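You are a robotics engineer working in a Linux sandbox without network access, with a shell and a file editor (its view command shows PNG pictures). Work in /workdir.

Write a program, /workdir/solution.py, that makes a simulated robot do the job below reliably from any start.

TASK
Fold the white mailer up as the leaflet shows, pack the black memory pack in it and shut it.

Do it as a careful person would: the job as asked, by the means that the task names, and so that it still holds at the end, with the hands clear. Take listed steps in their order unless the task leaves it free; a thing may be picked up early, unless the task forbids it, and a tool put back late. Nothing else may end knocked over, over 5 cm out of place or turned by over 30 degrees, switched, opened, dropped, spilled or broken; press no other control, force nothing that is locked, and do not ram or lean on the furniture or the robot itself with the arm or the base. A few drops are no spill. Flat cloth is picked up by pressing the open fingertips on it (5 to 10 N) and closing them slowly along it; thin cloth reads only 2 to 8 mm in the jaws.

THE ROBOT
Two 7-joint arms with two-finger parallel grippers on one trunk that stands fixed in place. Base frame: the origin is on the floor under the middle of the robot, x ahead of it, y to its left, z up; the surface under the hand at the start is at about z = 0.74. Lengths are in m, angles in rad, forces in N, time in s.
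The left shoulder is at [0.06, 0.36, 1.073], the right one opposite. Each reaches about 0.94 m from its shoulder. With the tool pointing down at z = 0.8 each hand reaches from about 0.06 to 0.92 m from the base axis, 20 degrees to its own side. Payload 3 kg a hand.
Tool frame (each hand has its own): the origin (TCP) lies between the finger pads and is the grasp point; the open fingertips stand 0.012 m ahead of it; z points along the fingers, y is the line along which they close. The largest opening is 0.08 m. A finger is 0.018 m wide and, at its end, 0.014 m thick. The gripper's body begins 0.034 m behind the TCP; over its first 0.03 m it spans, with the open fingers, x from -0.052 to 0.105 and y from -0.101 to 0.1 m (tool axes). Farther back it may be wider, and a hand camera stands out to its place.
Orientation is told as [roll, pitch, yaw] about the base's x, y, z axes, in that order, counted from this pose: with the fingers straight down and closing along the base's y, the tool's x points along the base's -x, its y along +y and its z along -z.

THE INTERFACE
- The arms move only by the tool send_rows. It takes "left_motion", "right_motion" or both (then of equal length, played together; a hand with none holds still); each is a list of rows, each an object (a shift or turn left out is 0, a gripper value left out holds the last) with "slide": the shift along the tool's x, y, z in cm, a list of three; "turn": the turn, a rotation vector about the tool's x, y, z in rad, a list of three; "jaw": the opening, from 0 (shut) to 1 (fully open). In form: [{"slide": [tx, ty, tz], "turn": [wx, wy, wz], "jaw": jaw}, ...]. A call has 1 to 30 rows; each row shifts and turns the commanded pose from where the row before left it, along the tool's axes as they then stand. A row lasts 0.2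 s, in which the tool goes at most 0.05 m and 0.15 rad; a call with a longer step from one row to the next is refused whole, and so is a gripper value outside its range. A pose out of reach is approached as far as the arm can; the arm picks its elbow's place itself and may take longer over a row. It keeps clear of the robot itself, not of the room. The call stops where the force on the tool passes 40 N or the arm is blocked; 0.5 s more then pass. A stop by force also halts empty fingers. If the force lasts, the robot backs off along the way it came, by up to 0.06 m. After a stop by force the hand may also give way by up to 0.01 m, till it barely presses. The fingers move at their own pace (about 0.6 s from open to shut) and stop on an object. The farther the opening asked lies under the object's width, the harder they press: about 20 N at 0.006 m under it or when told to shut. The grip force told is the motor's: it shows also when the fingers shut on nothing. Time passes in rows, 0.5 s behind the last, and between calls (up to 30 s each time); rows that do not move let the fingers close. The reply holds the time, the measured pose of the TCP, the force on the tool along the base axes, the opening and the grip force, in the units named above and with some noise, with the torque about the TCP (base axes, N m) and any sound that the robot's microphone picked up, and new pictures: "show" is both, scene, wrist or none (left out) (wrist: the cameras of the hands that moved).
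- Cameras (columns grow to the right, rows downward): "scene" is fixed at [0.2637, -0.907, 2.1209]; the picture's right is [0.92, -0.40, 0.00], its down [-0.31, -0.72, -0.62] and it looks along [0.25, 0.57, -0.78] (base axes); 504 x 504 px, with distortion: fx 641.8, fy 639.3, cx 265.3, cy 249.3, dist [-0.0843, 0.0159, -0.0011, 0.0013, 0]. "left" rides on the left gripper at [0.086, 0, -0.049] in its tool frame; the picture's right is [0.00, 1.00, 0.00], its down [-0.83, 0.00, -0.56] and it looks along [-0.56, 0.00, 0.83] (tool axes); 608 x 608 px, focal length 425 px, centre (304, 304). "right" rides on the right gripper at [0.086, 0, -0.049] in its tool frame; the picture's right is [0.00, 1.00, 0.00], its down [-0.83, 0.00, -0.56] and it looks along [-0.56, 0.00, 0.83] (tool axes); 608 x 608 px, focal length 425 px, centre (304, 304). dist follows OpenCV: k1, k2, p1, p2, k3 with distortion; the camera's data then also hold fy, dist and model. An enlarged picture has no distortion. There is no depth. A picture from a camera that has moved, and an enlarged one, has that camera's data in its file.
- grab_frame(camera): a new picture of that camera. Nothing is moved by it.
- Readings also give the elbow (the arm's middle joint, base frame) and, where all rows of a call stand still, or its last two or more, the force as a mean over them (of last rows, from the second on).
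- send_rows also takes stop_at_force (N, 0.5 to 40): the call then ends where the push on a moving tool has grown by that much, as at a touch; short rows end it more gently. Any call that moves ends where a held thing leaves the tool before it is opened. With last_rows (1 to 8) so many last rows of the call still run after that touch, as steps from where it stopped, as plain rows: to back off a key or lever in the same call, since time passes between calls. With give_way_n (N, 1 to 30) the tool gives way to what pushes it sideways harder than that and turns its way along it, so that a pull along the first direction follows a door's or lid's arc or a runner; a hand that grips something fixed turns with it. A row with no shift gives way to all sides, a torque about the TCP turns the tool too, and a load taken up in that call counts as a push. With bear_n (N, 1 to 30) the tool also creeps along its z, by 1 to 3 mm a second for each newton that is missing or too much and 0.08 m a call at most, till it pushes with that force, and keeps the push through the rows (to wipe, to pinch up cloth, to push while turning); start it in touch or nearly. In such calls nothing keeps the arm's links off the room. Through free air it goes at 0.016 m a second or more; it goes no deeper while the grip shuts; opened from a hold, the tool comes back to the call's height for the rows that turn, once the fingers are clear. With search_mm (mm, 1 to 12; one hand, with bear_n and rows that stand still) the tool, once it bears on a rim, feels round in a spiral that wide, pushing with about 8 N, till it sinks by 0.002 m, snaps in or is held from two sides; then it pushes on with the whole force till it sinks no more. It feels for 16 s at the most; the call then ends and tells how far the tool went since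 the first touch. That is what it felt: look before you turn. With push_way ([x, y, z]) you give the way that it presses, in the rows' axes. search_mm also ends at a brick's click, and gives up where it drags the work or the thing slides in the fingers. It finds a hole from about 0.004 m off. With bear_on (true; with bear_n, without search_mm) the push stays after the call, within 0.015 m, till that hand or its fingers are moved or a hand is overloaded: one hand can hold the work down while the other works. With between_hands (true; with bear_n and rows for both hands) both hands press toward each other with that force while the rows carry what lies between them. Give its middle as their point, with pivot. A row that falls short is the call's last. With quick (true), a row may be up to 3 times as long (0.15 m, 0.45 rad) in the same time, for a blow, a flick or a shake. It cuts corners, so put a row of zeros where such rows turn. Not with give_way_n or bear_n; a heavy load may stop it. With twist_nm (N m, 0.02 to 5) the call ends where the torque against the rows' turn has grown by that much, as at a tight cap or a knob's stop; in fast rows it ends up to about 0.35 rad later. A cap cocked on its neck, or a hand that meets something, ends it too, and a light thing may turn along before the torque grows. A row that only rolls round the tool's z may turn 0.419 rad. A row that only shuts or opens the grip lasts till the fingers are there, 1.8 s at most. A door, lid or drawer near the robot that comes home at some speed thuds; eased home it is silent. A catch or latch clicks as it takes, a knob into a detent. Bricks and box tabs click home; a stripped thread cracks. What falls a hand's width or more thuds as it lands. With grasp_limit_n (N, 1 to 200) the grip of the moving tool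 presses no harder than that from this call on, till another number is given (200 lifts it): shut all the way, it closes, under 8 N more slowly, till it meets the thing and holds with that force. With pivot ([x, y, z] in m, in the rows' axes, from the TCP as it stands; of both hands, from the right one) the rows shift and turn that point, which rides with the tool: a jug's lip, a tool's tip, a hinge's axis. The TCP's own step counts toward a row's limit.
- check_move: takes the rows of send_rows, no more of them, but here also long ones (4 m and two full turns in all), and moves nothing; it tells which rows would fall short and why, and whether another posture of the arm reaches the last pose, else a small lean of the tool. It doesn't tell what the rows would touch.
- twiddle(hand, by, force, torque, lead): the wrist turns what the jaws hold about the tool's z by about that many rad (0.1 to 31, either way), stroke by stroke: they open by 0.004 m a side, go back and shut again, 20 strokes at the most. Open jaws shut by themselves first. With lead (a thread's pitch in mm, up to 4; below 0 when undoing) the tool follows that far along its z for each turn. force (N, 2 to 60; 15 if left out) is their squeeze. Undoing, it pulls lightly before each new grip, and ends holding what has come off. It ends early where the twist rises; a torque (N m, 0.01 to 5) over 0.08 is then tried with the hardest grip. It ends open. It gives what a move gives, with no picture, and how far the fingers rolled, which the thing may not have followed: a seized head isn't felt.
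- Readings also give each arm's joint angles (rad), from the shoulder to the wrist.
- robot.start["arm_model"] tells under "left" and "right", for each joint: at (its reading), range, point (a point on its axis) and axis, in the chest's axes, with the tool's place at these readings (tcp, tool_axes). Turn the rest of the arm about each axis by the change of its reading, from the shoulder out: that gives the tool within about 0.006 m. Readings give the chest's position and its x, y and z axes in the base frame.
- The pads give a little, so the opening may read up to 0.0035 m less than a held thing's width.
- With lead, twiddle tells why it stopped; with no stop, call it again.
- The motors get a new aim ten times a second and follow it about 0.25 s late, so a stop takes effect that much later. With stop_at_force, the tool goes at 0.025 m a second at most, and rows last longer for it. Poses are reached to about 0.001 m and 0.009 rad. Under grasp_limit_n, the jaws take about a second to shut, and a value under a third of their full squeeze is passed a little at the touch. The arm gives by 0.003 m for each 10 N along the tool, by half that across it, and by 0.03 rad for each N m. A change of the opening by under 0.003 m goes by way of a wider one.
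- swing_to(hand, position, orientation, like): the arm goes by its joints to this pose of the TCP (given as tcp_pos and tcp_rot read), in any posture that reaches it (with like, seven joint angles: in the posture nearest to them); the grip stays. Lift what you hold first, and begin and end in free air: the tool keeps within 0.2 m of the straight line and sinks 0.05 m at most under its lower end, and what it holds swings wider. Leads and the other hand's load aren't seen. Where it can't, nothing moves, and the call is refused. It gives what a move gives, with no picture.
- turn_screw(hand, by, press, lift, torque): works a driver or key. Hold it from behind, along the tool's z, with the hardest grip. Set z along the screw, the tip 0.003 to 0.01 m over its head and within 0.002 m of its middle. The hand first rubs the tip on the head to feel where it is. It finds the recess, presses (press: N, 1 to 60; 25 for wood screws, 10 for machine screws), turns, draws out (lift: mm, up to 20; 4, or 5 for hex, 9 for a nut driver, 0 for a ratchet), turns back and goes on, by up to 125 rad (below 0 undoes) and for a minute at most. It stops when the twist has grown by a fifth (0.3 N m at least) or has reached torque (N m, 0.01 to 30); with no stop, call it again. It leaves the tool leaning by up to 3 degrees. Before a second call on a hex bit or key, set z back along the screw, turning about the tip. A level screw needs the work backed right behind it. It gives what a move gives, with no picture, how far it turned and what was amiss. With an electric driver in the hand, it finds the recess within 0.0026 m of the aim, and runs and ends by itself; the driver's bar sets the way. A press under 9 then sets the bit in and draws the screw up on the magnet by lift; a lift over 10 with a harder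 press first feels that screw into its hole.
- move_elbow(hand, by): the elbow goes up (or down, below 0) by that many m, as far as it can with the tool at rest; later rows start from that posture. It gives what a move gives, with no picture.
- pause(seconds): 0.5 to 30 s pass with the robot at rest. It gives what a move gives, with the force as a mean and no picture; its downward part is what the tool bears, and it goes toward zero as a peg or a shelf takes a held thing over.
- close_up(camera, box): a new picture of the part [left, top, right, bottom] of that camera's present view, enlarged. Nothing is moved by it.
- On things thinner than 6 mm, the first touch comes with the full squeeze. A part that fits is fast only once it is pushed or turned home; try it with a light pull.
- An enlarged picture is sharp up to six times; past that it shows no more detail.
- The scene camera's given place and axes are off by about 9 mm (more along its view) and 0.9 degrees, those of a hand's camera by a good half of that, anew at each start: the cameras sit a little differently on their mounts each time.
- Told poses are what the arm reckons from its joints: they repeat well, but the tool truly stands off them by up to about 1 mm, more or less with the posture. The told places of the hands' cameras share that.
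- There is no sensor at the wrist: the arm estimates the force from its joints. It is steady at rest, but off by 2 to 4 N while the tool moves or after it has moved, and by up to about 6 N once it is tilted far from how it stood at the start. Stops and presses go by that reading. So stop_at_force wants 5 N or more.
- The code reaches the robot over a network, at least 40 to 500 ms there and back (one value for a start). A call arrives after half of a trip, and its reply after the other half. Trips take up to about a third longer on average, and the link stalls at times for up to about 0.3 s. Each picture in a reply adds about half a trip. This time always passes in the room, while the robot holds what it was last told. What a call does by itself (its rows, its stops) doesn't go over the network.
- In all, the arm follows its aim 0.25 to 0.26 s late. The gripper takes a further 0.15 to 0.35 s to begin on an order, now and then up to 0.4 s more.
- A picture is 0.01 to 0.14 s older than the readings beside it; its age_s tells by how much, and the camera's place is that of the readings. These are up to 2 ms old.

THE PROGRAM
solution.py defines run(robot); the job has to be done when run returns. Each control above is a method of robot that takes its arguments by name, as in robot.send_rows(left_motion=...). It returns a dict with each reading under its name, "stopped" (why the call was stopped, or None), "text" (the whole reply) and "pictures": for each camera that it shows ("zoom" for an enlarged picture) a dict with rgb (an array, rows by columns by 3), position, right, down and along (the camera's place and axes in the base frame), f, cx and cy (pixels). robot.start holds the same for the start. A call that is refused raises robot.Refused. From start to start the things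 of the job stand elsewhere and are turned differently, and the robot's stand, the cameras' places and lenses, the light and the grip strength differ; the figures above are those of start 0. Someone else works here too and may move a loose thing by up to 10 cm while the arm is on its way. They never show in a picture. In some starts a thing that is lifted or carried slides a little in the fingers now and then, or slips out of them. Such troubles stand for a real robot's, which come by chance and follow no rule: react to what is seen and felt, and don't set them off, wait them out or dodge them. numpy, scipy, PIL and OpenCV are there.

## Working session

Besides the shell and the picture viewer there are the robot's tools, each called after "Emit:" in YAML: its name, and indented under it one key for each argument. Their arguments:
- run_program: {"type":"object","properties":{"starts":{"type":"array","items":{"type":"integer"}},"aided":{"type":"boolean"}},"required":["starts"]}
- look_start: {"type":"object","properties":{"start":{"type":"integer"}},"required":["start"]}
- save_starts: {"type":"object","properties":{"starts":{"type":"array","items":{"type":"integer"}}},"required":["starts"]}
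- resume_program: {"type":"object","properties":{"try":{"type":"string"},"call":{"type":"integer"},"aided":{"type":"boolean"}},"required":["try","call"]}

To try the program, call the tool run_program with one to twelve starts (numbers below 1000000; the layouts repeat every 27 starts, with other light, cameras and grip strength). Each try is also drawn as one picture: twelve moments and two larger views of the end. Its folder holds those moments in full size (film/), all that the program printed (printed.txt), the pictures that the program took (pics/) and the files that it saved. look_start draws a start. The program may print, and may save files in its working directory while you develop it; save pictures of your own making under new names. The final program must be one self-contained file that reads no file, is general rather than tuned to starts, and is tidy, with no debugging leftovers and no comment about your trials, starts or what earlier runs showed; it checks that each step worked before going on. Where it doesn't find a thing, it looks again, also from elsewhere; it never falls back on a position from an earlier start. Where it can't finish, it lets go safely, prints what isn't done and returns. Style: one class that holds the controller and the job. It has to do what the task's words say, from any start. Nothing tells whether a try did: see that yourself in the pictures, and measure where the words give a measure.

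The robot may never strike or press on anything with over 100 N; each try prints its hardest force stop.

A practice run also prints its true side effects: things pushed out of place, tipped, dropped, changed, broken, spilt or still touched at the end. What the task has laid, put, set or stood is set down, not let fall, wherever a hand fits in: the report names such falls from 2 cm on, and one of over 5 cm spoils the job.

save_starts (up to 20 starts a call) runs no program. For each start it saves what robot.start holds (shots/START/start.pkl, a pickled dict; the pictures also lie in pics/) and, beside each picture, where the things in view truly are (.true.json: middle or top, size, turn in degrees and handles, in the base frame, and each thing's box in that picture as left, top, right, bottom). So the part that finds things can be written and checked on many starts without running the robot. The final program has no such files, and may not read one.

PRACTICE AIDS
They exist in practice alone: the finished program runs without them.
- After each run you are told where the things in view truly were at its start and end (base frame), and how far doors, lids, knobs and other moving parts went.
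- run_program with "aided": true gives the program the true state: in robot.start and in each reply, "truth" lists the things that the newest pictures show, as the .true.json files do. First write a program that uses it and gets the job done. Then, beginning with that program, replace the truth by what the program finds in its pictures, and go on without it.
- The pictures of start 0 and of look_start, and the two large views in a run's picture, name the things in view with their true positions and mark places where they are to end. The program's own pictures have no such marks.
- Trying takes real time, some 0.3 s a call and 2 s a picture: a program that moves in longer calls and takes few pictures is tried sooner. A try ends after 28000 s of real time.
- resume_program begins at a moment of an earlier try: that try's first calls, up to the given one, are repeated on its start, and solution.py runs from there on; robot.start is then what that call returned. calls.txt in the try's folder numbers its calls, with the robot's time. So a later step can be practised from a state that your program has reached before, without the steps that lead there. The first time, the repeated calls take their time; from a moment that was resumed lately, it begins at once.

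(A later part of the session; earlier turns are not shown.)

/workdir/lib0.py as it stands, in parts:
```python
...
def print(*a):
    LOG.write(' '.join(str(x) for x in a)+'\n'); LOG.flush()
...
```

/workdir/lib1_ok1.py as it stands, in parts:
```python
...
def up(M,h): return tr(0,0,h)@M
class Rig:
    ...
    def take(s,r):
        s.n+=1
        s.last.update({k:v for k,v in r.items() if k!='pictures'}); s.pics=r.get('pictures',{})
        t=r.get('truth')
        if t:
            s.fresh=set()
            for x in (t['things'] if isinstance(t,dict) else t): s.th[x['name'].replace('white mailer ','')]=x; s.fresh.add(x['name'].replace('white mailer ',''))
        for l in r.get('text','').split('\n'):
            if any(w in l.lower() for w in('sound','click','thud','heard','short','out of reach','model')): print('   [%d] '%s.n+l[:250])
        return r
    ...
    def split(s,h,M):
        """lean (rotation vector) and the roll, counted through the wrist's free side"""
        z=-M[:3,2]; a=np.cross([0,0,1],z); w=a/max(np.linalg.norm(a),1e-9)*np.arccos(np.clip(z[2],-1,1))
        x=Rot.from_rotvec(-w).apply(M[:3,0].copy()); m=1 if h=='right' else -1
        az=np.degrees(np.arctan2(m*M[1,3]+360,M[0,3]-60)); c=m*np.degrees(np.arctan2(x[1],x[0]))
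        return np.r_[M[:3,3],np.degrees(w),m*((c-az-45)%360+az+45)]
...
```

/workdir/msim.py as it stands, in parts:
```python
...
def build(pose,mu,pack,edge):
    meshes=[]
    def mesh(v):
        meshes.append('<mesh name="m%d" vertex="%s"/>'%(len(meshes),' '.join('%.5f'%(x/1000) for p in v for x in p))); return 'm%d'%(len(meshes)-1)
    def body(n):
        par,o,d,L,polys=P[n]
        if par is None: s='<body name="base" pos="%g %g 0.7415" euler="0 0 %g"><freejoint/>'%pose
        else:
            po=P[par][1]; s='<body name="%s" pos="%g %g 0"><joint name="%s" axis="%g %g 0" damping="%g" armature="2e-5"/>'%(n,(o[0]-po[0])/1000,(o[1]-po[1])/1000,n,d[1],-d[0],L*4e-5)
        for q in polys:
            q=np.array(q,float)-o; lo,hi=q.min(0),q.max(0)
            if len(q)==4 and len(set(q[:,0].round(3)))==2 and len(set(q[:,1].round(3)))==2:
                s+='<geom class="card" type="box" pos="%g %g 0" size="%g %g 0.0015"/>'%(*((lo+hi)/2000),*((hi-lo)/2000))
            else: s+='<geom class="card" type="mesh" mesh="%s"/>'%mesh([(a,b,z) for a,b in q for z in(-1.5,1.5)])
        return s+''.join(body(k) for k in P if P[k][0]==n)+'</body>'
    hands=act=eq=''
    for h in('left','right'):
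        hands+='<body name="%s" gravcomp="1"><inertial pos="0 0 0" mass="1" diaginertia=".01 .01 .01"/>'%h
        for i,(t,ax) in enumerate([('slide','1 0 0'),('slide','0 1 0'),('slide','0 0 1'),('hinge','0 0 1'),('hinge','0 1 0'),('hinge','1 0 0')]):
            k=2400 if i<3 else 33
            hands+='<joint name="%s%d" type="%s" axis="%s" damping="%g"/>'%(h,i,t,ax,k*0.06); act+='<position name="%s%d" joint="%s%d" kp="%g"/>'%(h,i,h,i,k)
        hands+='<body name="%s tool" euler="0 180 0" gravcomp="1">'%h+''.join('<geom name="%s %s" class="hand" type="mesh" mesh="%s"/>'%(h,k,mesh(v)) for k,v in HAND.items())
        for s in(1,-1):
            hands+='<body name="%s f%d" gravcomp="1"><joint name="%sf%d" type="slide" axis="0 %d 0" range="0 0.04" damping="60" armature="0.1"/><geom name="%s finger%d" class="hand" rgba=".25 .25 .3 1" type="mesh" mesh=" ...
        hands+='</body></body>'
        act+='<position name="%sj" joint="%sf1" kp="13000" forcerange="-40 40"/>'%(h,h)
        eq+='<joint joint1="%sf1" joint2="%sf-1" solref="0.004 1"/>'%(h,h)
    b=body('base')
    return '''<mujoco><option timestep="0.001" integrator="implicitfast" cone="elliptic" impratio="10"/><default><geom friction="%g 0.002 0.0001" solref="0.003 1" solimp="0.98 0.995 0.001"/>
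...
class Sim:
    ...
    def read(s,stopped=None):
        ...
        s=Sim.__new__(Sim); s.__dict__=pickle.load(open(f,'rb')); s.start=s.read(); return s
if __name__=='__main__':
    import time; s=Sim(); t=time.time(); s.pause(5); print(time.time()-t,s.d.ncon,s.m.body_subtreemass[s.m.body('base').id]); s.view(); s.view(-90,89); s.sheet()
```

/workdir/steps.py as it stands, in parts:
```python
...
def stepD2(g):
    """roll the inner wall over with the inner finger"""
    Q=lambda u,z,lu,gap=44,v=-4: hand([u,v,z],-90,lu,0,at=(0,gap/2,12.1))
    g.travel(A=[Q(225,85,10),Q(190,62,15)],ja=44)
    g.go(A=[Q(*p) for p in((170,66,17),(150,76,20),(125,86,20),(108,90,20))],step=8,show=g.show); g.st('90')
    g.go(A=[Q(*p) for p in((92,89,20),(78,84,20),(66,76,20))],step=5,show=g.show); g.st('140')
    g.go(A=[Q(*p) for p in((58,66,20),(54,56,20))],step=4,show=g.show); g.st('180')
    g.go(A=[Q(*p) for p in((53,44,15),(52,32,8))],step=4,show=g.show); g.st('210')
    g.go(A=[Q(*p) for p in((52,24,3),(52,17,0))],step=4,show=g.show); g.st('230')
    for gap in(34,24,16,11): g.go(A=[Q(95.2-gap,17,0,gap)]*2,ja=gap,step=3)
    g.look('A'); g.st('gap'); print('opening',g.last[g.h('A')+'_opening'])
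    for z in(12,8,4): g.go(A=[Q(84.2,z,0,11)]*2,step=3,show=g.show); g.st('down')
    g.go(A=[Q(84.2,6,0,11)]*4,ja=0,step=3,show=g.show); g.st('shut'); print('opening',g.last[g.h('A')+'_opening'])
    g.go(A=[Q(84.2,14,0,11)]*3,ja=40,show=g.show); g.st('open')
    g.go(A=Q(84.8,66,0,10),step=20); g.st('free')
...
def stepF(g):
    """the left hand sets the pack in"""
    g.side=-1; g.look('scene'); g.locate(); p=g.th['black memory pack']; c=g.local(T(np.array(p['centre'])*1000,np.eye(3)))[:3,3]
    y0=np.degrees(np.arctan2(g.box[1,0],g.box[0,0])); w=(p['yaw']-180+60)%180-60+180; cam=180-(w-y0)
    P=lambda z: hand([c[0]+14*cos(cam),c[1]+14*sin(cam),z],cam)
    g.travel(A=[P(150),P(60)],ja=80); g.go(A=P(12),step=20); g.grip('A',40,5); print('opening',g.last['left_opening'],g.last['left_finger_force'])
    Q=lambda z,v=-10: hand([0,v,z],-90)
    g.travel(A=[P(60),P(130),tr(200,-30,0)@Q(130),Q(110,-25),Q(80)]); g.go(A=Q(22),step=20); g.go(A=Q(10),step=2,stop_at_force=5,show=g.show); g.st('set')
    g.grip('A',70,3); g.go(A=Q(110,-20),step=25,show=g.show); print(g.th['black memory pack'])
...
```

View /workdir/v/a.png

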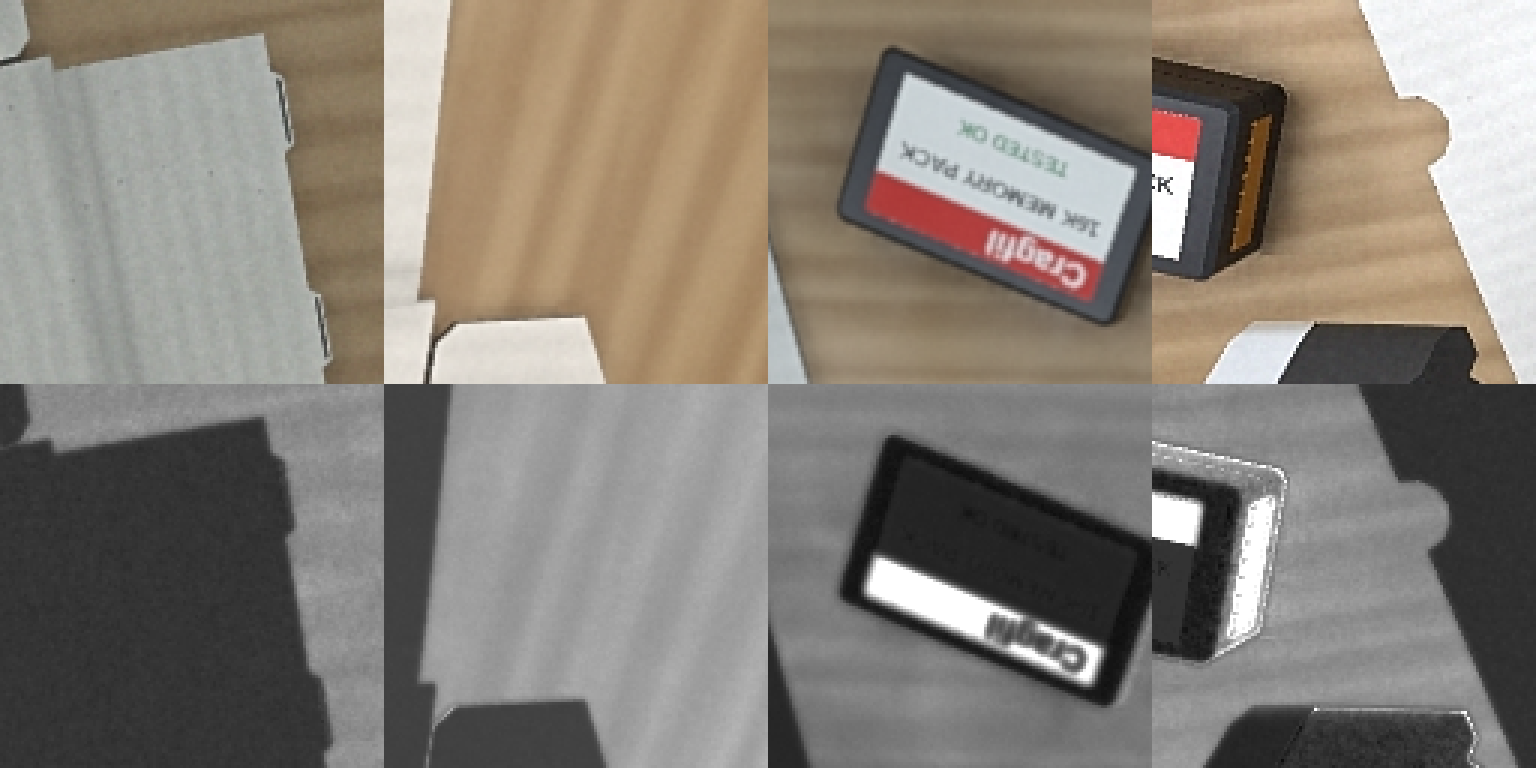

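```bash
mkdir -p /workdir/src; cd /workdir/src; cat > 0head.py <<'E'
"""Fold the white mailer up, pack the black memory pack in it and shut it.

Lengths are in mm and angles in degrees. The mailer's frame has its origin under the middle of the
bottom panel, u along the long side, v toward the lid and z up. One hand works (A) while the other
holds (B). The steps are written for a right-hand worker; with side = -1 they run mirrored.
"""
import cv2
import numpy as np
from scipy.spatial.transform import Rotation

TABLE = 740.0
CARD = 3.0
TIP = 12.1
CORNER = 8.7
CAMERA = (86, 0, -49)
FINGERS_DOWN = np.diag([-1.0, 1.0, -1.0])
PACK_HEIGHT = 26.0


def sin(a):
    return np.sin(np.radians(a))


def cos(a):
    return np.cos(np.radians(a))


def wrap(a, period=360):
    return (a + period / 2) % period - period / 2


def heading(v):
    return np.degrees(np.arctan2(v[1], v[0]))


def turned(vector):
    """Rotation matrix of a rotation vector in degrees."""
    return cv2.Rodrigues(np.radians(np.array(vector, float)))[0]


def frame(point, rotation):
    pose = np.eye(4)
    pose[:3, :3], pose[:3, 3] = rotation, point
    return pose


def shifted(pose, x=0, y=0, z=0):
    return frame((x, y, z), np.eye(3)) @ pose


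def on_table(x, y, yaw):
    return frame((x, y, TABLE), turned((0, 0, yaw)))


def carried(pose, points):
    return np.asarray(points, float) @ pose[:3, :3].T + pose[:3, 3]


def hand(point, camera, lean_u=0, lean_v=0, at=(0, 0, TIP)):
    """Tool pose with its point `at` on `point`, its camera side toward the heading `camera`
    and its top leaning toward +u and +v."""
    rotation = turned((-lean_v, lean_u, 0)) @ turned((0, 0, camera - 180)) @ FINGERS_DOWN
    return frame(np.array(point, float) - rotation @ np.array(at, float), rotation)


def tips(first, second, lean=0):
    """Tool pose with one corner of each fingertip on a point, leaning toward the camera side."""
    first, second = np.array(first, float), np.array(second, float)
    y = (second - first) / np.linalg.norm(second - first)
    z = y * y[2] - (0, 0, 1)
    z /= np.linalg.norm(z)
    rotation = np.c_[np.cross(y, z), y, z] @ turned((0, -lean, 0))
    return frame((first + second) / 2 - rotation @ (-CORNER, 0, TIP), rotation)


def die_cut():
    """The flat mailer: panel -> (parent, point on its crease, way out from the crease, outline).
    Panels at +u are marked +, those at -u are marked -."""
    def rectangle(u0, u1, v0, v1):
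        return np.array([(u0, v0), (u1, v0), (u1, v1), (u0, v1)], float)

    ear = np.array([(90, 59.5), (139, 59.5), (142.7, 63.5), (142.7, 92), (117.5, 106), (90, 107.7)])
    wing = np.array([(82, 112.5), (89, 113.2), (96.2, 117), (104.5, 124.2), (111.8, 133.2), (116.8, 141),
                     (126, 158.2), (126, 197.5), (82.8, 213)])
    tuck = np.array([(77.2, 219.2)] + [(56.2 + 21 * cos(a), 245 + 21 * sin(a)) for a in range(0, 91, 18)])
    inner = np.array([(153.2, -54), (205, -51), (205, 51), (153.2, 54)])
    panels = {
        'bottom': (None, None, None, rectangle(-93.2, 93.2, -56.5, 56.5)),
        'front': ('bottom', (0, -56.5), (0, -1), rectangle(-90.5, 90.5, -109.5, -56.5)),
        'back': ('bottom', (0, 56.5), (0, 1), rectangle(-90.5, 90.5, 56.5, 109.6)),
        'lid': ('back', (0, 109.6), (0, 1), rectangle(-82.5, 82.5, 109.6, 219.2)),
        'tuck': ('lid', (0, 219.2), (0, 1), np.r_[tuck, tuck[::-1] * (-1, 1)])}
    for mark, s in (('+', 1), ('-', -1)):
        for name, parent, u, outline in (
                ('front ear', 'front', 90, ear * (1, -1)),
                ('back ear', 'back', 90, ear),
                ('outer', 'bottom', 93.2, rectangle(93.2, 146.3, -58.2, 58.2)),
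                ('top', 'outer+', 146.3, rectangle(146.3, 153.2, -54, 54)),
                ('inner', 'top+', 153.2, inner),
                ('wing', 'lid', 82, wing)):
            panels[name + mark] = (parent.replace('+', mark), (s * u, 0), (s, 0), outline * (s, 1))
    return panels


PANELS = die_cut()


class MailerJob:
E
cat > 2see.py <<'E'

    # ------------------------------------------------------------------ seeing

    def prepare(self, camera, picture):
        """A picture with its camera's told pose and a map of how wood-coloured each pixel is."""
        rgb = cv2.GaussianBlur(np.asarray(picture['rgb'], np.float32), (0, 0), 0.7)
        warmth = np.log((rgb[..., 0] + 8) / (rgb[..., 2] + 8))
        warm = (warmth > 0.27) & (warmth < 0.95) & (rgb[..., 1] > 50)
        wood = float(np.median(warmth[warm])) if warm.sum() > 3000 else 0.55
        light = float(np.median(rgb[..., 1][warm])) if warm.sum() > 3000 else 130.0
        clear = np.ones(warmth.shape, np.float32)
        clear[470:] = 0
        if self.read[camera + '_opening'] > 0.07:
            clear[470:, 185:425] = 1
        axes = np.array([picture['right'], picture['down'], picture['along']], float).T
        return dict(camera=camera, rgb=rgb, clear=clear, warmth=warmth - wood, light=rgb[..., 1] / light,
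                    pose=frame(np.array(picture['position']) * 1000, Rotation.from_matrix(axes).as_matrix()),
                    f=picture['f'], centre=np.array([picture['cx'], picture['cy']]) - 0.5)

    def eye(self, view, mounts=None):
        """The camera's pose, corrected for how it sits on its mount."""
        mount = (mounts or self.mounts)[view['camera']]
        return view['pose'] @ frame(mount[:3], turned(mount[3:]))

    def project(self, view, points, mounts=None):
        seen = carried(np.linalg.inv(self.eye(view, mounts)), points)
        return seen[..., :2] / np.maximum(seen[..., 2:], 5) * view['f'] + view['centre']

    @staticmethod
    def sample(image, pixels):
        pixels = np.asarray(pixels, np.float32)
        return cv2.remap(image, pixels[..., 0], pixels[..., 1], cv2.INTER_LINEAR)

    def from_above(self, view, cell=4.0, height=0.0):
        """Ground points of a grid over the work area and what the view shows there: seen, wood, white."""
        x, y = np.meshgrid(np.arange(150, 1100, cell), np.arange(-700, 600, cell), indexing='ij')
        pixels = self.project(view, np.dstack([x, y, np.full(x.shape, TABLE + height)]))
        seen = self.sample(view['clear'], pixels) > 0.99
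        warmth, light = self.sample(view['warmth'], pixels), self.sample(view['light'], pixels)
        wood = seen & (np.abs(warmth) < 0.27) & (light > 0.45)
        return np.dstack([x, y]), seen, wood, seen & (warmth < -0.27) & (light > 0.9)

    @staticmethod
    def panel_poses(folds):
        poses = {}
        for name, (parent, point, out, _) in PANELS.items():
            poses[name] = np.eye(4)
            if parent:
                rotation = turned(np.cross((*out, 0), (0, 0, 1)) * folds[name])
                point = np.array((*point, CARD / 2))
                poses[name] = poses[parent] @ frame(point - rotation @ point, rotation)
        return poses

    def find_blank(self, views):
        """The rough place of the flat blank: where its shape matches the white best. None if nowhere well."""
        cell, half = 4.0, 68
        maps = [self.from_above(view, cell) for view in views]
        ground = maps[0][0]
        evidence = sum(2.0 * white - seen for _, seen, _, white in maps)
        evidence = (evidence / np.maximum(sum(seen for _, seen, _, _ in maps), 1)).astype(np.float32)
        best, place = 0.55, None
        for yaw in range(0, 360, 3):
            pose = frame((0, 0, 0), turned((0, 0, yaw))) @ frame((0, -78, 0), np.eye(3))
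            shape = np.zeros((2 * half + 1,) * 2, np.uint8)
            for *_, outline in PANELS.values():
                corners = carried(pose, np.c_[outline, np.zeros(len(outline))])[:, 1::-1] / cell + half
                cv2.fillPoly(shape, [np.round(corners * 16).astype(np.int32)], 1, shift=4)
            rim = cv2.dilate(shape, np.ones((11, 11), np.uint8)) - shape
            score = cv2.filter2D(evidence, -1, (0.5 * shape / shape.sum() - 0.5 * rim / rim.sum()).astype(np.float32),
                                 borderType=cv2.BORDER_CONSTANT)
            if score.max() > best:
                best = score.max()
                place = np.r_[ground[np.unravel_index(score.argmax(), score.shape)] + pose[:2, 3], wrap(yaw)]
        return place

    def outline(self, view, place, folds, mounts=None):
        """Points of the mailer's silhouette in a view: their panels, flat coordinates, pixels and ways out."""
        poses = self.panel_poses(folds)
        names, flat, pixels, ahead, hulls = [], [], [], [], []
        for name, (*_, corners) in PANELS.items():
            pose = on_table(*place) @ poses[name]
            solid = np.r_[np.c_[corners, np.zeros(len(corners))], np.c_[corners, np.full(len(corners), CARD)]]
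            hulls.append(cv2.convexHull(self.project(view, carried(pose, solid), mounts).astype(np.float32))[:, 0])
            for a, b in zip(solid, np.roll(solid.reshape(2, -1, 3), -1, axis=1).reshape(-1, 3)):
                length = np.linalg.norm(b - a)
                count = int(length // 4.5)
                points = a + (b - a) * (np.arange(count)[:, None] + 0.5) / max(count, 1)
                names += [name] * count
                flat.append(points)
                pixels.append(self.project(view, carried(pose, points), mounts))
                ahead.append(self.project(view, carried(pose, points + (b - a) / length), mounts))
        names, flat, pixels = np.array(names), np.concatenate(flat), np.concatenate(pixels)
        along = np.concatenate(ahead) - pixels
        out = np.c_[along[:, 1], -along[:, 0]] / np.maximum(np.linalg.norm(along, axis=1), 1e-6)[:, None]

        def covered(points):
            inside = np.zeros(len(points), bool)
            for hull in hulls:
                edge, to = np.roll(hull, -1, axis=0) - hull, points[:, None] - hull
                inside |= (edge[:, 0] * to[..., 1] - edge[:, 1] * to[..., 0] > 0).all(axis=1)
            return inside

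        out[covered(pixels + 0.1 * out)] *= -1
        keep = ~covered(pixels + 0.1 * out) & ~covered(pixels + 5 * out) & covered(pixels - 1.5 * out)
        keep &= self.sample(view['clear'], pixels[None])[0] > 0.99
        return names[keep], flat[keep], pixels[keep], out[keep]

    def edges(self, view, pixels, out, reach):
        """For each pixel, how far out along its line white card gives way to wood, and whether it does."""
        steps = np.arange(-reach - 3, reach + 3.1, 0.5)
        line = pixels[:, None] + steps[:, None] * out[:, None]
        across = np.c_[-out[:, 1], out[:, 0]][:, None]
        warmth = sum(self.sample(view['warmth'], line + k * across) for k in (-1, 0, 1)) / 3
        light, clear = self.sample(view['light'], line), self.sample(view['clear'], line)
        card, wood = warmth[:, :-12], warmth[:, 12:]
        rise = warmth[:, 8:-4] - warmth[:, 4:-8]
        fits = (card < -0.3) & (np.abs(wood) < 0.3) & (wood - card > 0.3) & (light[:, :-12] > 0.45)
        fits &= (clear[:, :-12] > 0.99) & (clear[:, 12:] > 0.99) & (light[:, 12:] > 0.3)
        peak = np.zeros(rise.shape, bool)
        peak[:, 1:-1] = (rise[:, 1:-1] >= rise[:, :-2]) & (rise[:, 1:-1] > rise[:, 2:]) & (rise[:, 1:-1] > 0.12)
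        cost = np.where(fits & peak, np.abs(steps[6:-6]), np.inf)
        rows, best = np.arange(len(pixels)), np.clip(cost.argmin(axis=1), 1, rise.shape[1] - 2)
        before, at, after = (rise[rows, best + k] for k in (-1, 0, 1))
        fine = 0.25 * (before - after) / np.minimum(before - 2 * at + after, -1e-6)
        return steps[6:-6][best] + np.clip(fine, -0.5, 0.5), np.isfinite(cost.min(axis=1))

    def fit(self, views, place, free=(), calibrate=False, reaches=(20, 12, 7, 4, 3, 3)):
        """Fit the mailer's silhouette to the views: its place, the folds named free and, when calibrating,
        the cameras' mounts. Gives these, their uncertainty and the share of the edges found that lie on it."""
        cameras = sorted({view['camera'] for view in views}) if calibrate else []
        prior = np.r_[place, [self.folds[name] for name in free], np.zeros(6 * len(cameras))]
        spread = np.r_[50, 50, 20, [25.0] * len(free), [3, 3, 3, 0.5, 0.5, 0.5] * len(cameras)]
        x = np.r_[prior[:3 + len(free)], [value for camera in cameras for value in self.mounts[camera]]]

        def unpack(x):
            mounts = dict(zip(cameras, x[3 + len(free):].reshape(-1, 6)))
            return x[:3], {**self.folds, **dict(zip(free, x[3:]))}, {**self.mounts, **mounts}

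        def misses(x, matches):
            where, folds, mounts = unpack(x)
            poses = {name: on_table(*where) @ pose for name, pose in self.panel_poses(folds).items()}
            result = [np.zeros(0)]
            for view, names, flat, targets, out in matches:
                points = np.zeros(flat.shape)
                for name in set(names):
                    points[names == name] = carried(poses[name], flat[names == name])
                result.append(((self.project(view, points, mounts) - targets) * out).sum(axis=1))
            return np.concatenate(result)

        for reach in reaches:
            matches, total = [], 0
            for view in views:
                names, flat, pixels, out = self.outline(view, *unpack(x))
                if len(names):
                    offset, found = self.edges(view, pixels, out, reach)
                    matches.append((view, names[found], flat[found], (pixels + offset[:, None] * out)[found], out[found]))
                    total += len(names)
            miss = misses(x, matches)
            slope = np.array([(misses(x + 0.05 * unit, matches) - miss) / 0.05 for unit in np.eye(len(x))]).T
            step = np.zeros(len(x))
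            for _ in range(8):
                weight = 0.2 / (1 + ((miss + slope @ step) / (0.25 * reach)) ** 2) ** 2
                normal = slope.T @ (slope * weight[:, None]) + np.diag(spread ** -2.0)
                step = -np.linalg.solve(normal, slope.T @ (weight * miss) + (x - prior) / spread ** 2)
            x = x + step
        place, folds, mounts = unpack(x)
        good = int((np.abs(misses(x, matches)) < 1.5).sum())
        doubt = dict(zip(('x', 'y', 'yaw', *free), np.sqrt(np.diag(np.linalg.inv(normal)))))
        return dict(place=place, folds=folds, mounts=mounts, doubt=doubt, points=good, share=good / max(total, 1))
E
cd ..; cat > vt.py <<'E'
import json,glob,sys,time
exec(open('src/0head.py').read()+open('src/2see.py').read())
np.set_printoptions(precision=2,suppress=True,linewidth=200)
def job():
    j=MailerJob.__new__(MailerJob); j.read={'left_opening':0.08,'right_opening':0.08}; j.mounts={c:np.zeros(6) for c in('left','right')}; j.folds={n:0. for n in PANELS}; return j
def load(j,f):
    d=json.load(open(f[:-4]+'.json')); d['rgb']=cv2.imread(f)[...,::-1]; v=j.prepare('left' if 'left' in f.split('/')[-1] else 'right',d); v['file']=f; return v
def draw(j,views,r,out='v/a.png',size=400,cols=4,reach=4):
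    ims=[]
    for v in views:
        im=cv2.resize(cv2.imread(v['file']),None,fx=2,fy=2); n,fl,px,o=j.outline(v,r['place'],r['folds'],r['mounts'])
        if len(n):
            off,ok=j.edges(v,px,o,reach)
            for p,k,d in zip(px,ok,off): cv2.circle(im,tuple(int(x) for x in (p+.5)*2),3,(0,200,0) if k and abs(d)<1.5 else (0,0,255),-1)
        ims.append(cv2.resize(im,(size,size),interpolation=cv2.INTER_AREA))
    while len(ims)%cols: ims.append(ims[0]*0)
    cv2.imwrite(out,np.vstack([np.hstack(ims[i:i+cols]) for i in range(0,len(ims),cols)]))
def truth(s,name='white mailer'):
    for f in glob.glob(f'shots/{s%27}/pics/*.true.json'):
        t=json.load(open(f)); t=t['things'] if isinstance(t,dict) else t
        for x in t:
            if x['name']==name: return np.r_[np.array(x['centre'][:2])*1000,x['yaw']]
def survey(j,s): return [load(j,f) for f in sorted(glob.glob(f'runs/037_start{s}/pics/*t.png')) if '000_' not in f]
if __name__=='__main__':
  for s in(0,4,5,9,13,20):
    j=job(); V=survey(j,s); t=time.time(); p=j.find_blank(V[:2]); t1=time.time(); T=truth(s)
    r0=j.fit(V[:2],p); r=j.fit(V,r0['place'],calibrate=True)
    print(s,'coarse',p-T,'nominal',r0['place']-T,'cal',r['place']-T,r['points'],round(r['share'],2),r['mounts'],'%.1f %.1f'%(t1-t,time.time()-t1))
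    j.mounts=r['mounts']; print('   ',*[j.fit([v],r['place'])['place']-r['place'] for v in V])
    rr=j.fit([v for v in V if v['camera']=='right'][:3],r0['place'],calibrate=True); print('    right 3 views',rr['place']-T)
  draw(j,V,r)
E
python3 vt.py
```

```text
0 coarse [6.89 1.08 0.  ] nominal [6.76 1.35 0.69] cal [ 0.03 -0.06 -0.17] 1534 0.62 {'left': array([ 0.38, -4.45,  9.08, -0.11,  0.26, -0.08]), 'right': array([-2.43, -5.97,  5.67,  0.29, -0.33, -0.11])} 0.8 3.7
    [ 0.29 -0.3  -0.01] [ 0.31  1.37 -0.03] [-0.12 -0.29  0.02] [-0.13 -0.24  0.05] [-0.11 -0.27  0.05] [ 0.05  0.76 -0.03] [-0.05  0.15 -0.03] [-0.11  0.7   0.02]
    right 3 views [-0.27 -0.31 -0.07]
4 coarse [ 3.11 -6.08 -1.  ] nominal [ 4.   -9.55 -0.47] cal [-0.24 -0.66 -0.16] 1742 0.7 {'left': array([ 2.15,  3.  , -5.08, -0.27,  0.49, -0.41]), 'right': array([ 5.7 , -2.12,  1.  ,  0.21,  0.53, -0.23])} 0.9 3.5
    [-0.13  0.18  0.04] [-0.27  1.55  0.05] [ 0.11  0.07 -0.04] [ 0.26 -0.26 -0.04] [ 0.12  0.16 -0.  ] [-0.4   1.1   0.04] [ 0.01 -0.33  0.01] [-0.4  -1.96 -0.04]
    right 3 views [ 0.14 -0.38 -0.39]
5 coarse [ 1.8  -2.96 -1.  ] nominal [-2.54 -2.53 -0.1 ] cal [-0.47  0.67  0.13] 1537 0.65 {'left': array([-2.13, -2.61, -2.34, -0.08,  0.17,  0.47]), 'right': array([ 1.65,  1.24,  0.53, -0.14,  0.27, -0.18])} 0.8 3.8
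    [0.09 0.14 0.03] [-0.09 -0.37 -0.05] [-0.22 -0.02  0.04] [-0.06  0.15  0.01] [-0.14 -0.06 -0.02] [ 0.25 -1.14 -0.02] [ 1.43  0.39 -0.05] [ 3.07  0.3  -0.19]
    right 3 views [-0.58  0.74  0.17]
9 coarse [ 7.85 -1.15  2.  ] nominal [ 7.5  -4.55  0.22] cal [ 0.96 -0.7   0.39] 1661 0.7 {'left': array([ 0.86,  0.55, -9.11, -0.25,  0.04,  0.31]), 'right': array([-0.36, -2.61, -8.16,  0.45,  0.2 , -0.81])} 0.9 3.6
    [ 0.21 -0.06  0.01] [0.29 0.42 0.11] [ 0.51 -0.46  0.07] [ 0.68 -0.7   0.01] [1.1  0.81 0.06] [-1.5   0.58 -0.06] [-0.29  0.18 -0.02] [-0.04 -0.91 -0.01]
    right 3 views [ 1.36 -0.84  0.03]
13 coarse [ 4.9  -4.82  1.  ] nominal [ 2.02 -5.12  0.69] cal [-0.45 -0.07  0.22] 1396 0.64 {'left': array([ 0.3 ,  1.6 , -8.87, -0.08, -0.77,  0.14]), 'right': array([ 4.49, -2.35,  4.88,  0.23,  0.18,  0.58])} 0.8 3.5
    [-0.24  0.14  0.02] [-0.52  1.03 -0.52] [ 0.06  0.03 -0.03] [-0.03 -0.17  0.  ] [ 0.23 -0.22  0.01] [ 1.    1.11 -0.27] [ 0.03  0.16 -0.21] [-0.12  0.98 -0.28]
    right 3 views [-0.55 -0.08  0.46]
20 coarse [ 2.59 -3.5   1.  ] nominal [ 1.76 -3.34 -0.35] cal [0.24 0.24 0.44] 1985 0.8 {'left': array([ 1.05, -0.95,  5.71, -0.41,  0.28,  0.23]), 'right': array([ 1.38, -3.74,  3.51, -0.07,  0.35, -0.63])} 0.8 3.2
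    [-0.43  0.04 -0.07] [ 0.35 -0.51  0.17] [ 0.03  0.08 -0.  ] [ 0.09 -0.01  0.01] [-0.02  0.16 -0.01] [-0.26 -0.32  0.13] [ 1.48 -0.57  0.16] [ 2.29 -2.46  0.14]
    right 3 views [-0.05  0.39  0.17]
```

```bash
cd /workdir; cat > /tmp/t.py <<'E'
exec(open('vt.py').read().split("if __name__")[0])
for s in(4,5,20,0):
  for df in(-0.02,-0.01,0,0.01,0.02):
    j=job(); V=survey(j,s); T=truth(s); o=[]
    for v in V: v['f']*=1+df
    for c in('right','left'):
        W=[v for v in V if v['camera']==c]; r=j.fit(W,T,calibrate=True); j.mounts=r['mounts']
        d=[]
        for v in W:
            n,fl,px,out=j.outline(v,r['place'],r['folds']); off,ok=j.edges(v,px,out,4); d+=list(off[ok])
        d=np.array(d); o.append('%s %d %.2f mean %.2f mad %.2f err %s z %.1f'%(c,r['points'],r['share'],np.median(d),np.mean(np.abs(d)),r['place']-T,r['mounts'][c][2]))
    print(s,df,*o)
j=job(); V=survey(j,20); r=j.fit(V,truth(20),calibrate=True); draw(j,V[2:4]+V[6:],r,size=750,cols=2)
E
python3 /tmp/t.py
```

```text
4 -0.02 right 992 0.79 mean 0.16 mad 0.51 err [ 0.33  0.06 -0.57] z 8.0 left 869 0.72 mean 0.10 mad 0.53 err [-1.28 -0.76 -0.34] z 2.2
4 -0.01 right 1009 0.80 mean 0.12 mad 0.45 err [ 0.15 -0.22 -0.42] z 4.5 left 890 0.74 mean 0.10 mad 0.48 err [-1.36 -0.72 -0.37] z -1.5
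4 0 right 1008 0.79 mean 0.11 mad 0.42 err [-0.   -0.42 -0.3 ] z 1.0 left 889 0.74 mean 0.09 mad 0.41 err [-1.47 -0.64 -0.43] z -5.1
4 0.01 right 1017 0.80 mean 0.08 mad 0.43 err [-0.14 -0.61 -0.17] z -2.5 left 902 0.75 mean 0.08 mad 0.39 err [-1.59 -0.53 -0.49] z -8.7
4 0.02 right 1016 0.80 mean 0.10 mad 0.45 err [-0.13 -0.75 -0.14] z -6.2 left 904 0.75 mean 0.07 mad 0.37 err [-1.7  -0.34 -0.58] z -12.2
5 -0.02 right 928 0.75 mean 0.05 mad 0.36 err [-0.49  0.85  0.12] z 7.8 left 748 0.70 mean 0.08 mad 0.45 err [ 1.33 -0.22  0.21] z 4.2
5 -0.01 right 936 0.76 mean 0.02 mad 0.32 err [-0.62  0.75  0.18] z 4.2 left 752 0.70 mean 0.07 mad 0.40 err [ 1.31 -0.15  0.2 ] z 0.6
5 0 right 941 0.76 mean 0.02 mad 0.31 err [-0.71  0.68  0.23] z 0.5 left 775 0.70 mean 0.07 mad 0.37 err [ 1.43 -0.05  0.17] z -2.9
5 0.01 right 948 0.77 mean 0.01 mad 0.34 err [-0.72  0.65  0.22] z -3.1 left 777 0.70 mean 0.08 mad 0.41 err [1.47 0.02 0.15] z -6.4
5 0.02 right 939 0.76 mean -0.00 mad 0.41 err [-0.69  0.67  0.17] z -6.8 left 777 0.70 mean 0.09 mad 0.47 err [1.4  0.07 0.15] z -10.0
20 -0.02 right 1163 0.88 mean 0.09 mad 0.51 err [-0.09  0.6   0.07] z 10.5 left 1044 0.89 mean 0.10 mad 0.46 err [ 1.   -1.7   0.54] z 12.5
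20 -0.01 right 1176 0.89 mean 0.10 mad 0.44 err [-0.03  0.54  0.12] z 7.0 left 1042 0.88 mean 0.08 mad 0.40 err [ 0.93 -1.69  0.51] z 9.0
20 0 right 1188 0.90 mean 0.08 mad 0.38 err [0.02 0.44 0.22] z 3.5 left 1040 0.89 mean 0.06 mad 0.38 err [ 0.72 -1.63  0.42] z 5.5
20 0.01 right 1182 0.90 mean 0.06 mad 0.37 err [0.09 0.32 0.35] z 0.0 left 1047 0.89 mean 0.06 mad 0.39 err [ 0.58 -1.61  0.37] z 2.0
20 0.02 right 1189 0.90 mean 0.02 mad 0.40 err [0.16 0.26 0.44] z -3.5 left 1020 0.87 mean 0.07 mad 0.43 err [ 0.41 -1.59  0.31] z -1.6
0 -0.02 right 764 0.63 mean 0.09 mad 0.50 err [-0.13 -0.24 -0.09] z 13.2 left 762 0.62 mean 0.11 mad 0.51 err [ 0.17  0.67 -0.24] z 15.8
0 -0.01 right 774 0.63 mean 0.08 mad 0.46 err [-0.18 -0.24 -0.06] z 9.6 left 781 0.64 mean 0.11 mad 0.47 err [ 0.15  0.66 -0.26] z 12.1
0 0 right 779 0.63 mean 0.09 mad 0.44 err [-0.23 -0.25 -0.03] z 6.0 left 791 0.65 mean 0.11 mad 0.42 err [ 0.13  0.62 -0.28] z 8.5
0 0.01 right 783 0.63 mean 0.08 mad 0.44 err [-0.29 -0.25  0.  ] z 2.5 left 788 0.64 mean 0.09 mad 0.41 err [ 0.08  0.63 -0.32] z 5.0
0 0.02 right 791 0.63 mean 0.05 mad 0.46 err [-0.38 -0.27  0.05] z -1.0 left 788 0.64 mean 0.04 mad 0.43 err [-0.03  0.65 -0.36] z 1.7
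```

View /workdir/v/a.png

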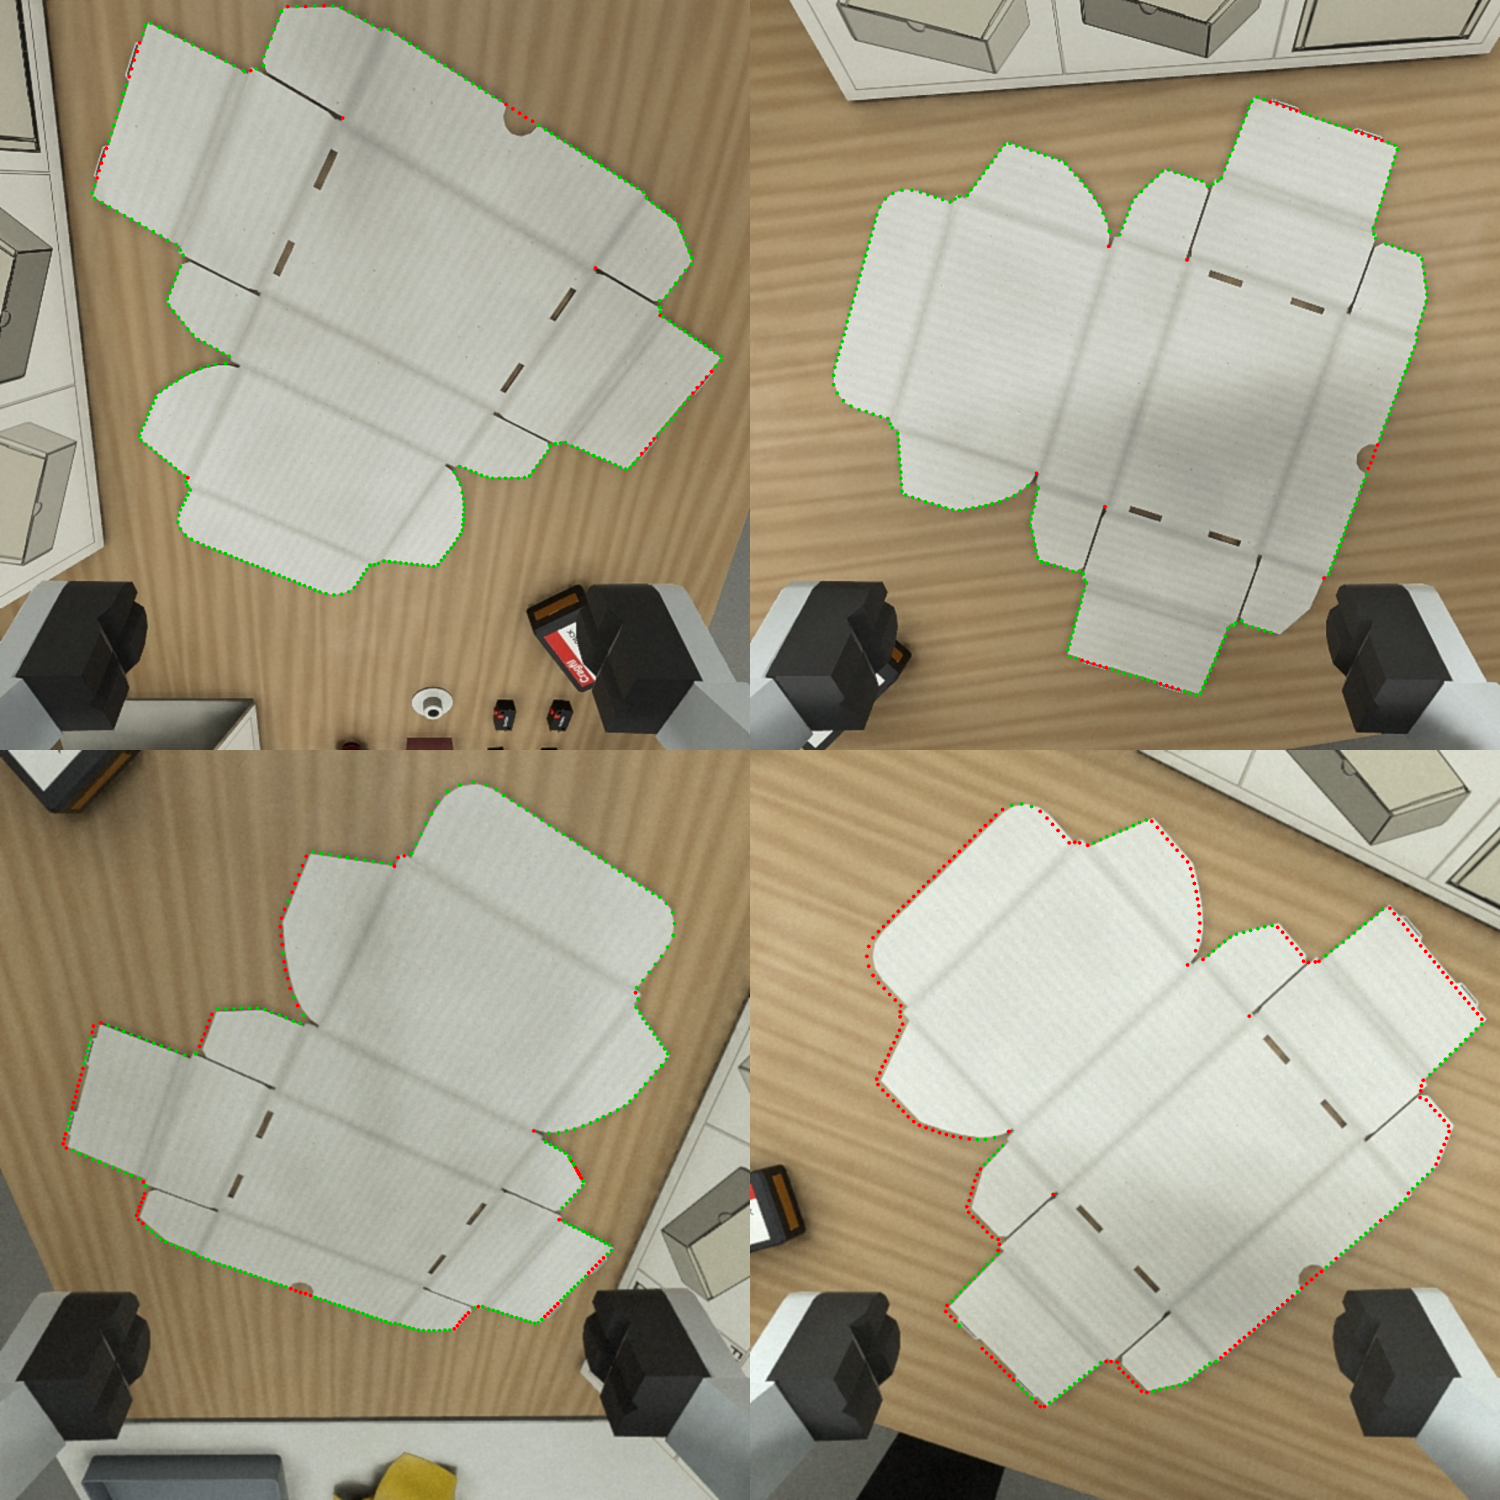

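```bash
cd /workdir
cat scan.py; sed -n 166,174p msim.py; grep -h "shift\|^\[" runs/035_start26/log.txt runs/036_start26/log.txt | cut -c1-190 | head -40; grep -n "shift" runs/035_start26/solution.py runs/036_start26/solution.py 2>/dev/null | tail -3; ls runs/036_start26
```

```text
import arm,numpy as np
exec(open('lib1.py').read()); exec(open('steps.py').read())
def W(box,side,M): return box@np.diag([side,1,1,1.])@M@np.diag([1,side,1,1.])
def test(x,y,yaw,side,stop,camG,u=0):
    box=T([x,y,740],rot('z',yaw)); A=arm.Arm('right' if side>0 else 'left'); B=arm.Arm('left' if side>0 else 'right')
    e=B.jump(W(box,side,stop)); sg=1 if camG==0 else -1; out=[]
    P=[hand([u,44,184],camG,0,-36),hand([u,40,174],camG,0,-60),hand([u,44,163],camG,0,-90),hand(lidpt(0,52,31,8)+[u,0,16],camG,0,-34,at=(0,sg*32,12.1)),hand(lidpt(22,94,35)+[u,0,0],camG,0,-26,at=(0,sg*32,12.1)),hand([u,-60,55],camG,0,-10)]
    for i,M in enumerate(P):
        e=max(e,A.jump(W(box,side,M)) if i==0 else A.ik(W(box,side,M),30)); out.append(round(arm.clearance(A,B)[0]))
    return out,round(e),round(min((A.q-A.lim[:,0]).min(),(A.lim[:,1]-A.q).min(),(B.q-B.lim[:,0]).min(),(B.lim[:,1]-B.q).min()),2)
S1=hand([0,58,48],90,0,44,at=(-8.7,0,12.1)); S2=hand([0,58,48],-90,0,68,at=(8.7,0,12.1))
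for x,y in((570,-190),(470,-60),(620,-200),(470,-200),(620,-60)):
  for yaw,side,n in((0,1,1),(20,1,1),(35,1,1),(-20,1,1),(-35,1,1),(180,-1,2),(-160,-1,2),(160,-1,2)):
    print(x,y,yaw,n,test(x,y,yaw,side,S1 if n==1 else S2,180),test(x,y,yaw,side,S1 if n==1 else S2,0))
    def armcheck(s):
        import arm
        new=not hasattr(s,'arms')
        if new: s.arms={h:arm.Arm(h) for h in s.H}
        for h,a in s.arms.items():
            G=s.cmd[h].copy(); G[:3,3]*=1000
            if (a.jump(G) if new else a.ik(G,6))>3: s.touch['%s IK q=%s'%(h,[i+1 for i in range(7) if min(abs(a.q[i]-a.lim[i]))<0.01])]=1
        c=arm.clearance(*s.arms.values())
        if c[0]<(12 if c[1]==c[2]==7 else 30): k='arms %d-%d'%c[1:]; s.touch[k]=min(s.touch.get(k,99),round(c[0]))
[6] 566s FAIL A[  1.  35. 198.] F[-2.  1.  1.] B[ 0. 64. 43.] F[-0.  0.  0.] box d[-1. -1.] 0.0 tilt 0 | bw 91 llw 91 l -1
[9] 572s behind A[117. 107. 112.] F[ 1. -3. -4.] B[ -9. -56.  35.] F[-2. -2. 10.] box d[ 1. -0.] 0.0 tilt 0 | bw 91 rlw 73
[10] 574s 60 A[106.  55. 112.] F[-1. -3. -3.] B[ -9. -56.  35.] F[-3. -2. 11.] box d[ 1. -0.] 0.0 tilt 0 | bw 91 rlw 73
[11] 577s 110 A[ 73.  47. 112.] F[ 1. -4. -2.] B[ -9. -56.  35.] F[-3. -3. 11.] box d[ 1. -0.] 0.0 tilt 0 | rlw 116
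[13] 581s 135 A[ 56.  45. 113.] F[-0. -3. -3.] B[ -9. -56.  35.] F[-4. -3. 12.] box d[ 1. -0.] 0.0 tilt 0 | l -2 rlw 140
[14] 582s 155 A[ 56.  53. 112.] F[-1. -5. -1.] B[ -9. -56.  35.] F[-3. -3. 11.] box d[1. 1.] 0.0 tilt 0 | l -2 rlw 158
[18] 596s free A[153.  36. 113.] F[-1. -5. -4.] B[ -9. -56.  34.] F[-2. -1. 10.] box d[1. 1.] 0.0 tilt 0 | bw 91 rlw 93
[20] 599s wing A[220. -30. 140.] F[-1. -1. -1.] B[ -9. -56.  34.] F[ 2. -1.  8.] box d[1. 1.] 0.0 tilt 0 | bw 91 llw 91
[27] 617s ready A[  50. -200.  200.] F[-0. -0. -0.] B[ -2. 299. 161.] F[-0.  1.  1.] box d[0. 0.] 0.0 tilt 0 | bw 91 fw 90 lfe 90 liw 88 llw 91 low 90 lwt 91 rfe 90 rlw 93
[32] 633s pinch A[ -1.  44. 183.] F[-2. -3. -1.] B[ 0. 63. 41.] F[-3.  2. -2.] box d[0. 3.] 0.0 tilt 2 | bw 91 llw 91 rlw 93 tf 32
[33] 637s folded A[ -0.  48. 165.] F[-2. -1.  2.] B[ 0. 63. 41.] F[-3.  2. -6.] box d[-1.  0.] 0.0 tilt 2 | bw 91 llw 91 l -4 rlw 93 tf 92
[36] 648s free A[ -1.   3. 178.] F[ 0. -1. -3.] B[ 0. 61. 41.] F[-3. -1. -2.] box d[-1.  0.] 0.0 tilt 0 | bw 91 llw 91 rlw 93 tf 54
[38] 656s tucked A[  1.  -4. 115.] F[ 0. -2.  3.] B[-0. 63. 41.] F[-4.  1. -2.] box d[-2.  2.] 0.0 tilt 0 | bw 91 llw 91 l 42 rlw 93 tf 110
[41] 662s jaws A[ -0. -14. 109.] F[-0. -2.  3.] B[ 0. 62. 41.] F[-4. -0. -3.] box d[-2. -1.] 0.0 tilt 0 | bw 92 llw 91 l 38 rlw 92 tf 117
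[44] 670s 55 A[ -0. -24. 101.] F[-1. -0.  1.] B[ 0. 62. 41.] F[-4. -1. -4.] box d[-2. -3.] 0.0 tilt 0 | bw 92 llw 91 l 49 rlw 92 tf 127
[45] 672s 63 A[  1. -29.  89.] F[1. 1. 2.] B[ 0. 62. 41.] F[-4.  0. -4.] box d[-3.  0.] 0.0 tilt 0 | bw 92 llw 91 l 59 rlw 92 tf 122
[46] 675s 73 A[  0. -34.  74.] F[-3.  1.  2.] B[ 0. 62. 41.] F[-4.  1. -2.] box d[-2.  2.] 0.0 tilt 0 | bw 91 llw 91 l 69 rlw 92 tf 117
[48] 679s 75 A[  0. -57.  71.] F[-0. -0. -0.] B[ 0. 62. 41.] F[-3. -0. -5.] box d[-3. -2.] 0.0 tilt 0 | bw 91 llw 91 l 75 rlw 92 tf 101
[49] 682s shut A[  1. -60.  47.] F[ 0. -1.  2.] B[ 0. 62. 41.] F[-4. -0. -3.] box d[-2. -3.] 0.0 tilt 0 | bw 91 llw 91 l 91 rlw 92 tf 89
[51] 694s free A[  0. -60. 106.] F[-0. -1. -1.] B[ -0. 112.  91.] F[-4. -1. -4.] box d[-2. -3.] 0.0 tilt 0 | bw 91 llw 91 l 91 rlw 92 tf 89
[52] 698s end A[ -0. -60. 106.] F[-2. -1. -1.] B[ -0. 112.  91.] F[-5. -2. -4.] box d[-2. -3.] 0.0 tilt 0 | bw 91 llw 91 l 91 rlw 92 tf 89
[54] 702s end A[   0. -200.  200.] F[-2. -1.  0.] B[ -1. 250. 202.] F[-0.  1.  1.] box d[-2. -3.] 0.0 tilt 0 | bw 91 fw 89 lfe 90 liw 88 llw 91 low 90 lwt 91 l 91 rfe 90 riw 87 rlw 92 row 90
runs/035_start26/solution.py:138:def shift(g,x,y,yaw):
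runs/036_start26/solution.py:138:def shift(g,x,y,yaw):
runs/036_start26/solution.py:271:        Rig.show=None; g.look('scene'); g.locate(); g.travel(A=hand([0,-300,160],180)); pinch(g,-10,5,34); shift(g,570,-190,-90); g.locate('scene'); down(g,5); stepE(g); g.look('A'); g.st('wing'); g.travel(A=hand([300,0,160],-135)); down(g,-5); shift(g,570,-190,-180); unpinch(g,hand([-50,-200,200],-135)); g.side=-1; g.look('scene'); g.locate(); g.only=('',); g.st('ready')
calls.txt
film
film.png
log.txt
pics
printed.txt
solution.py
```

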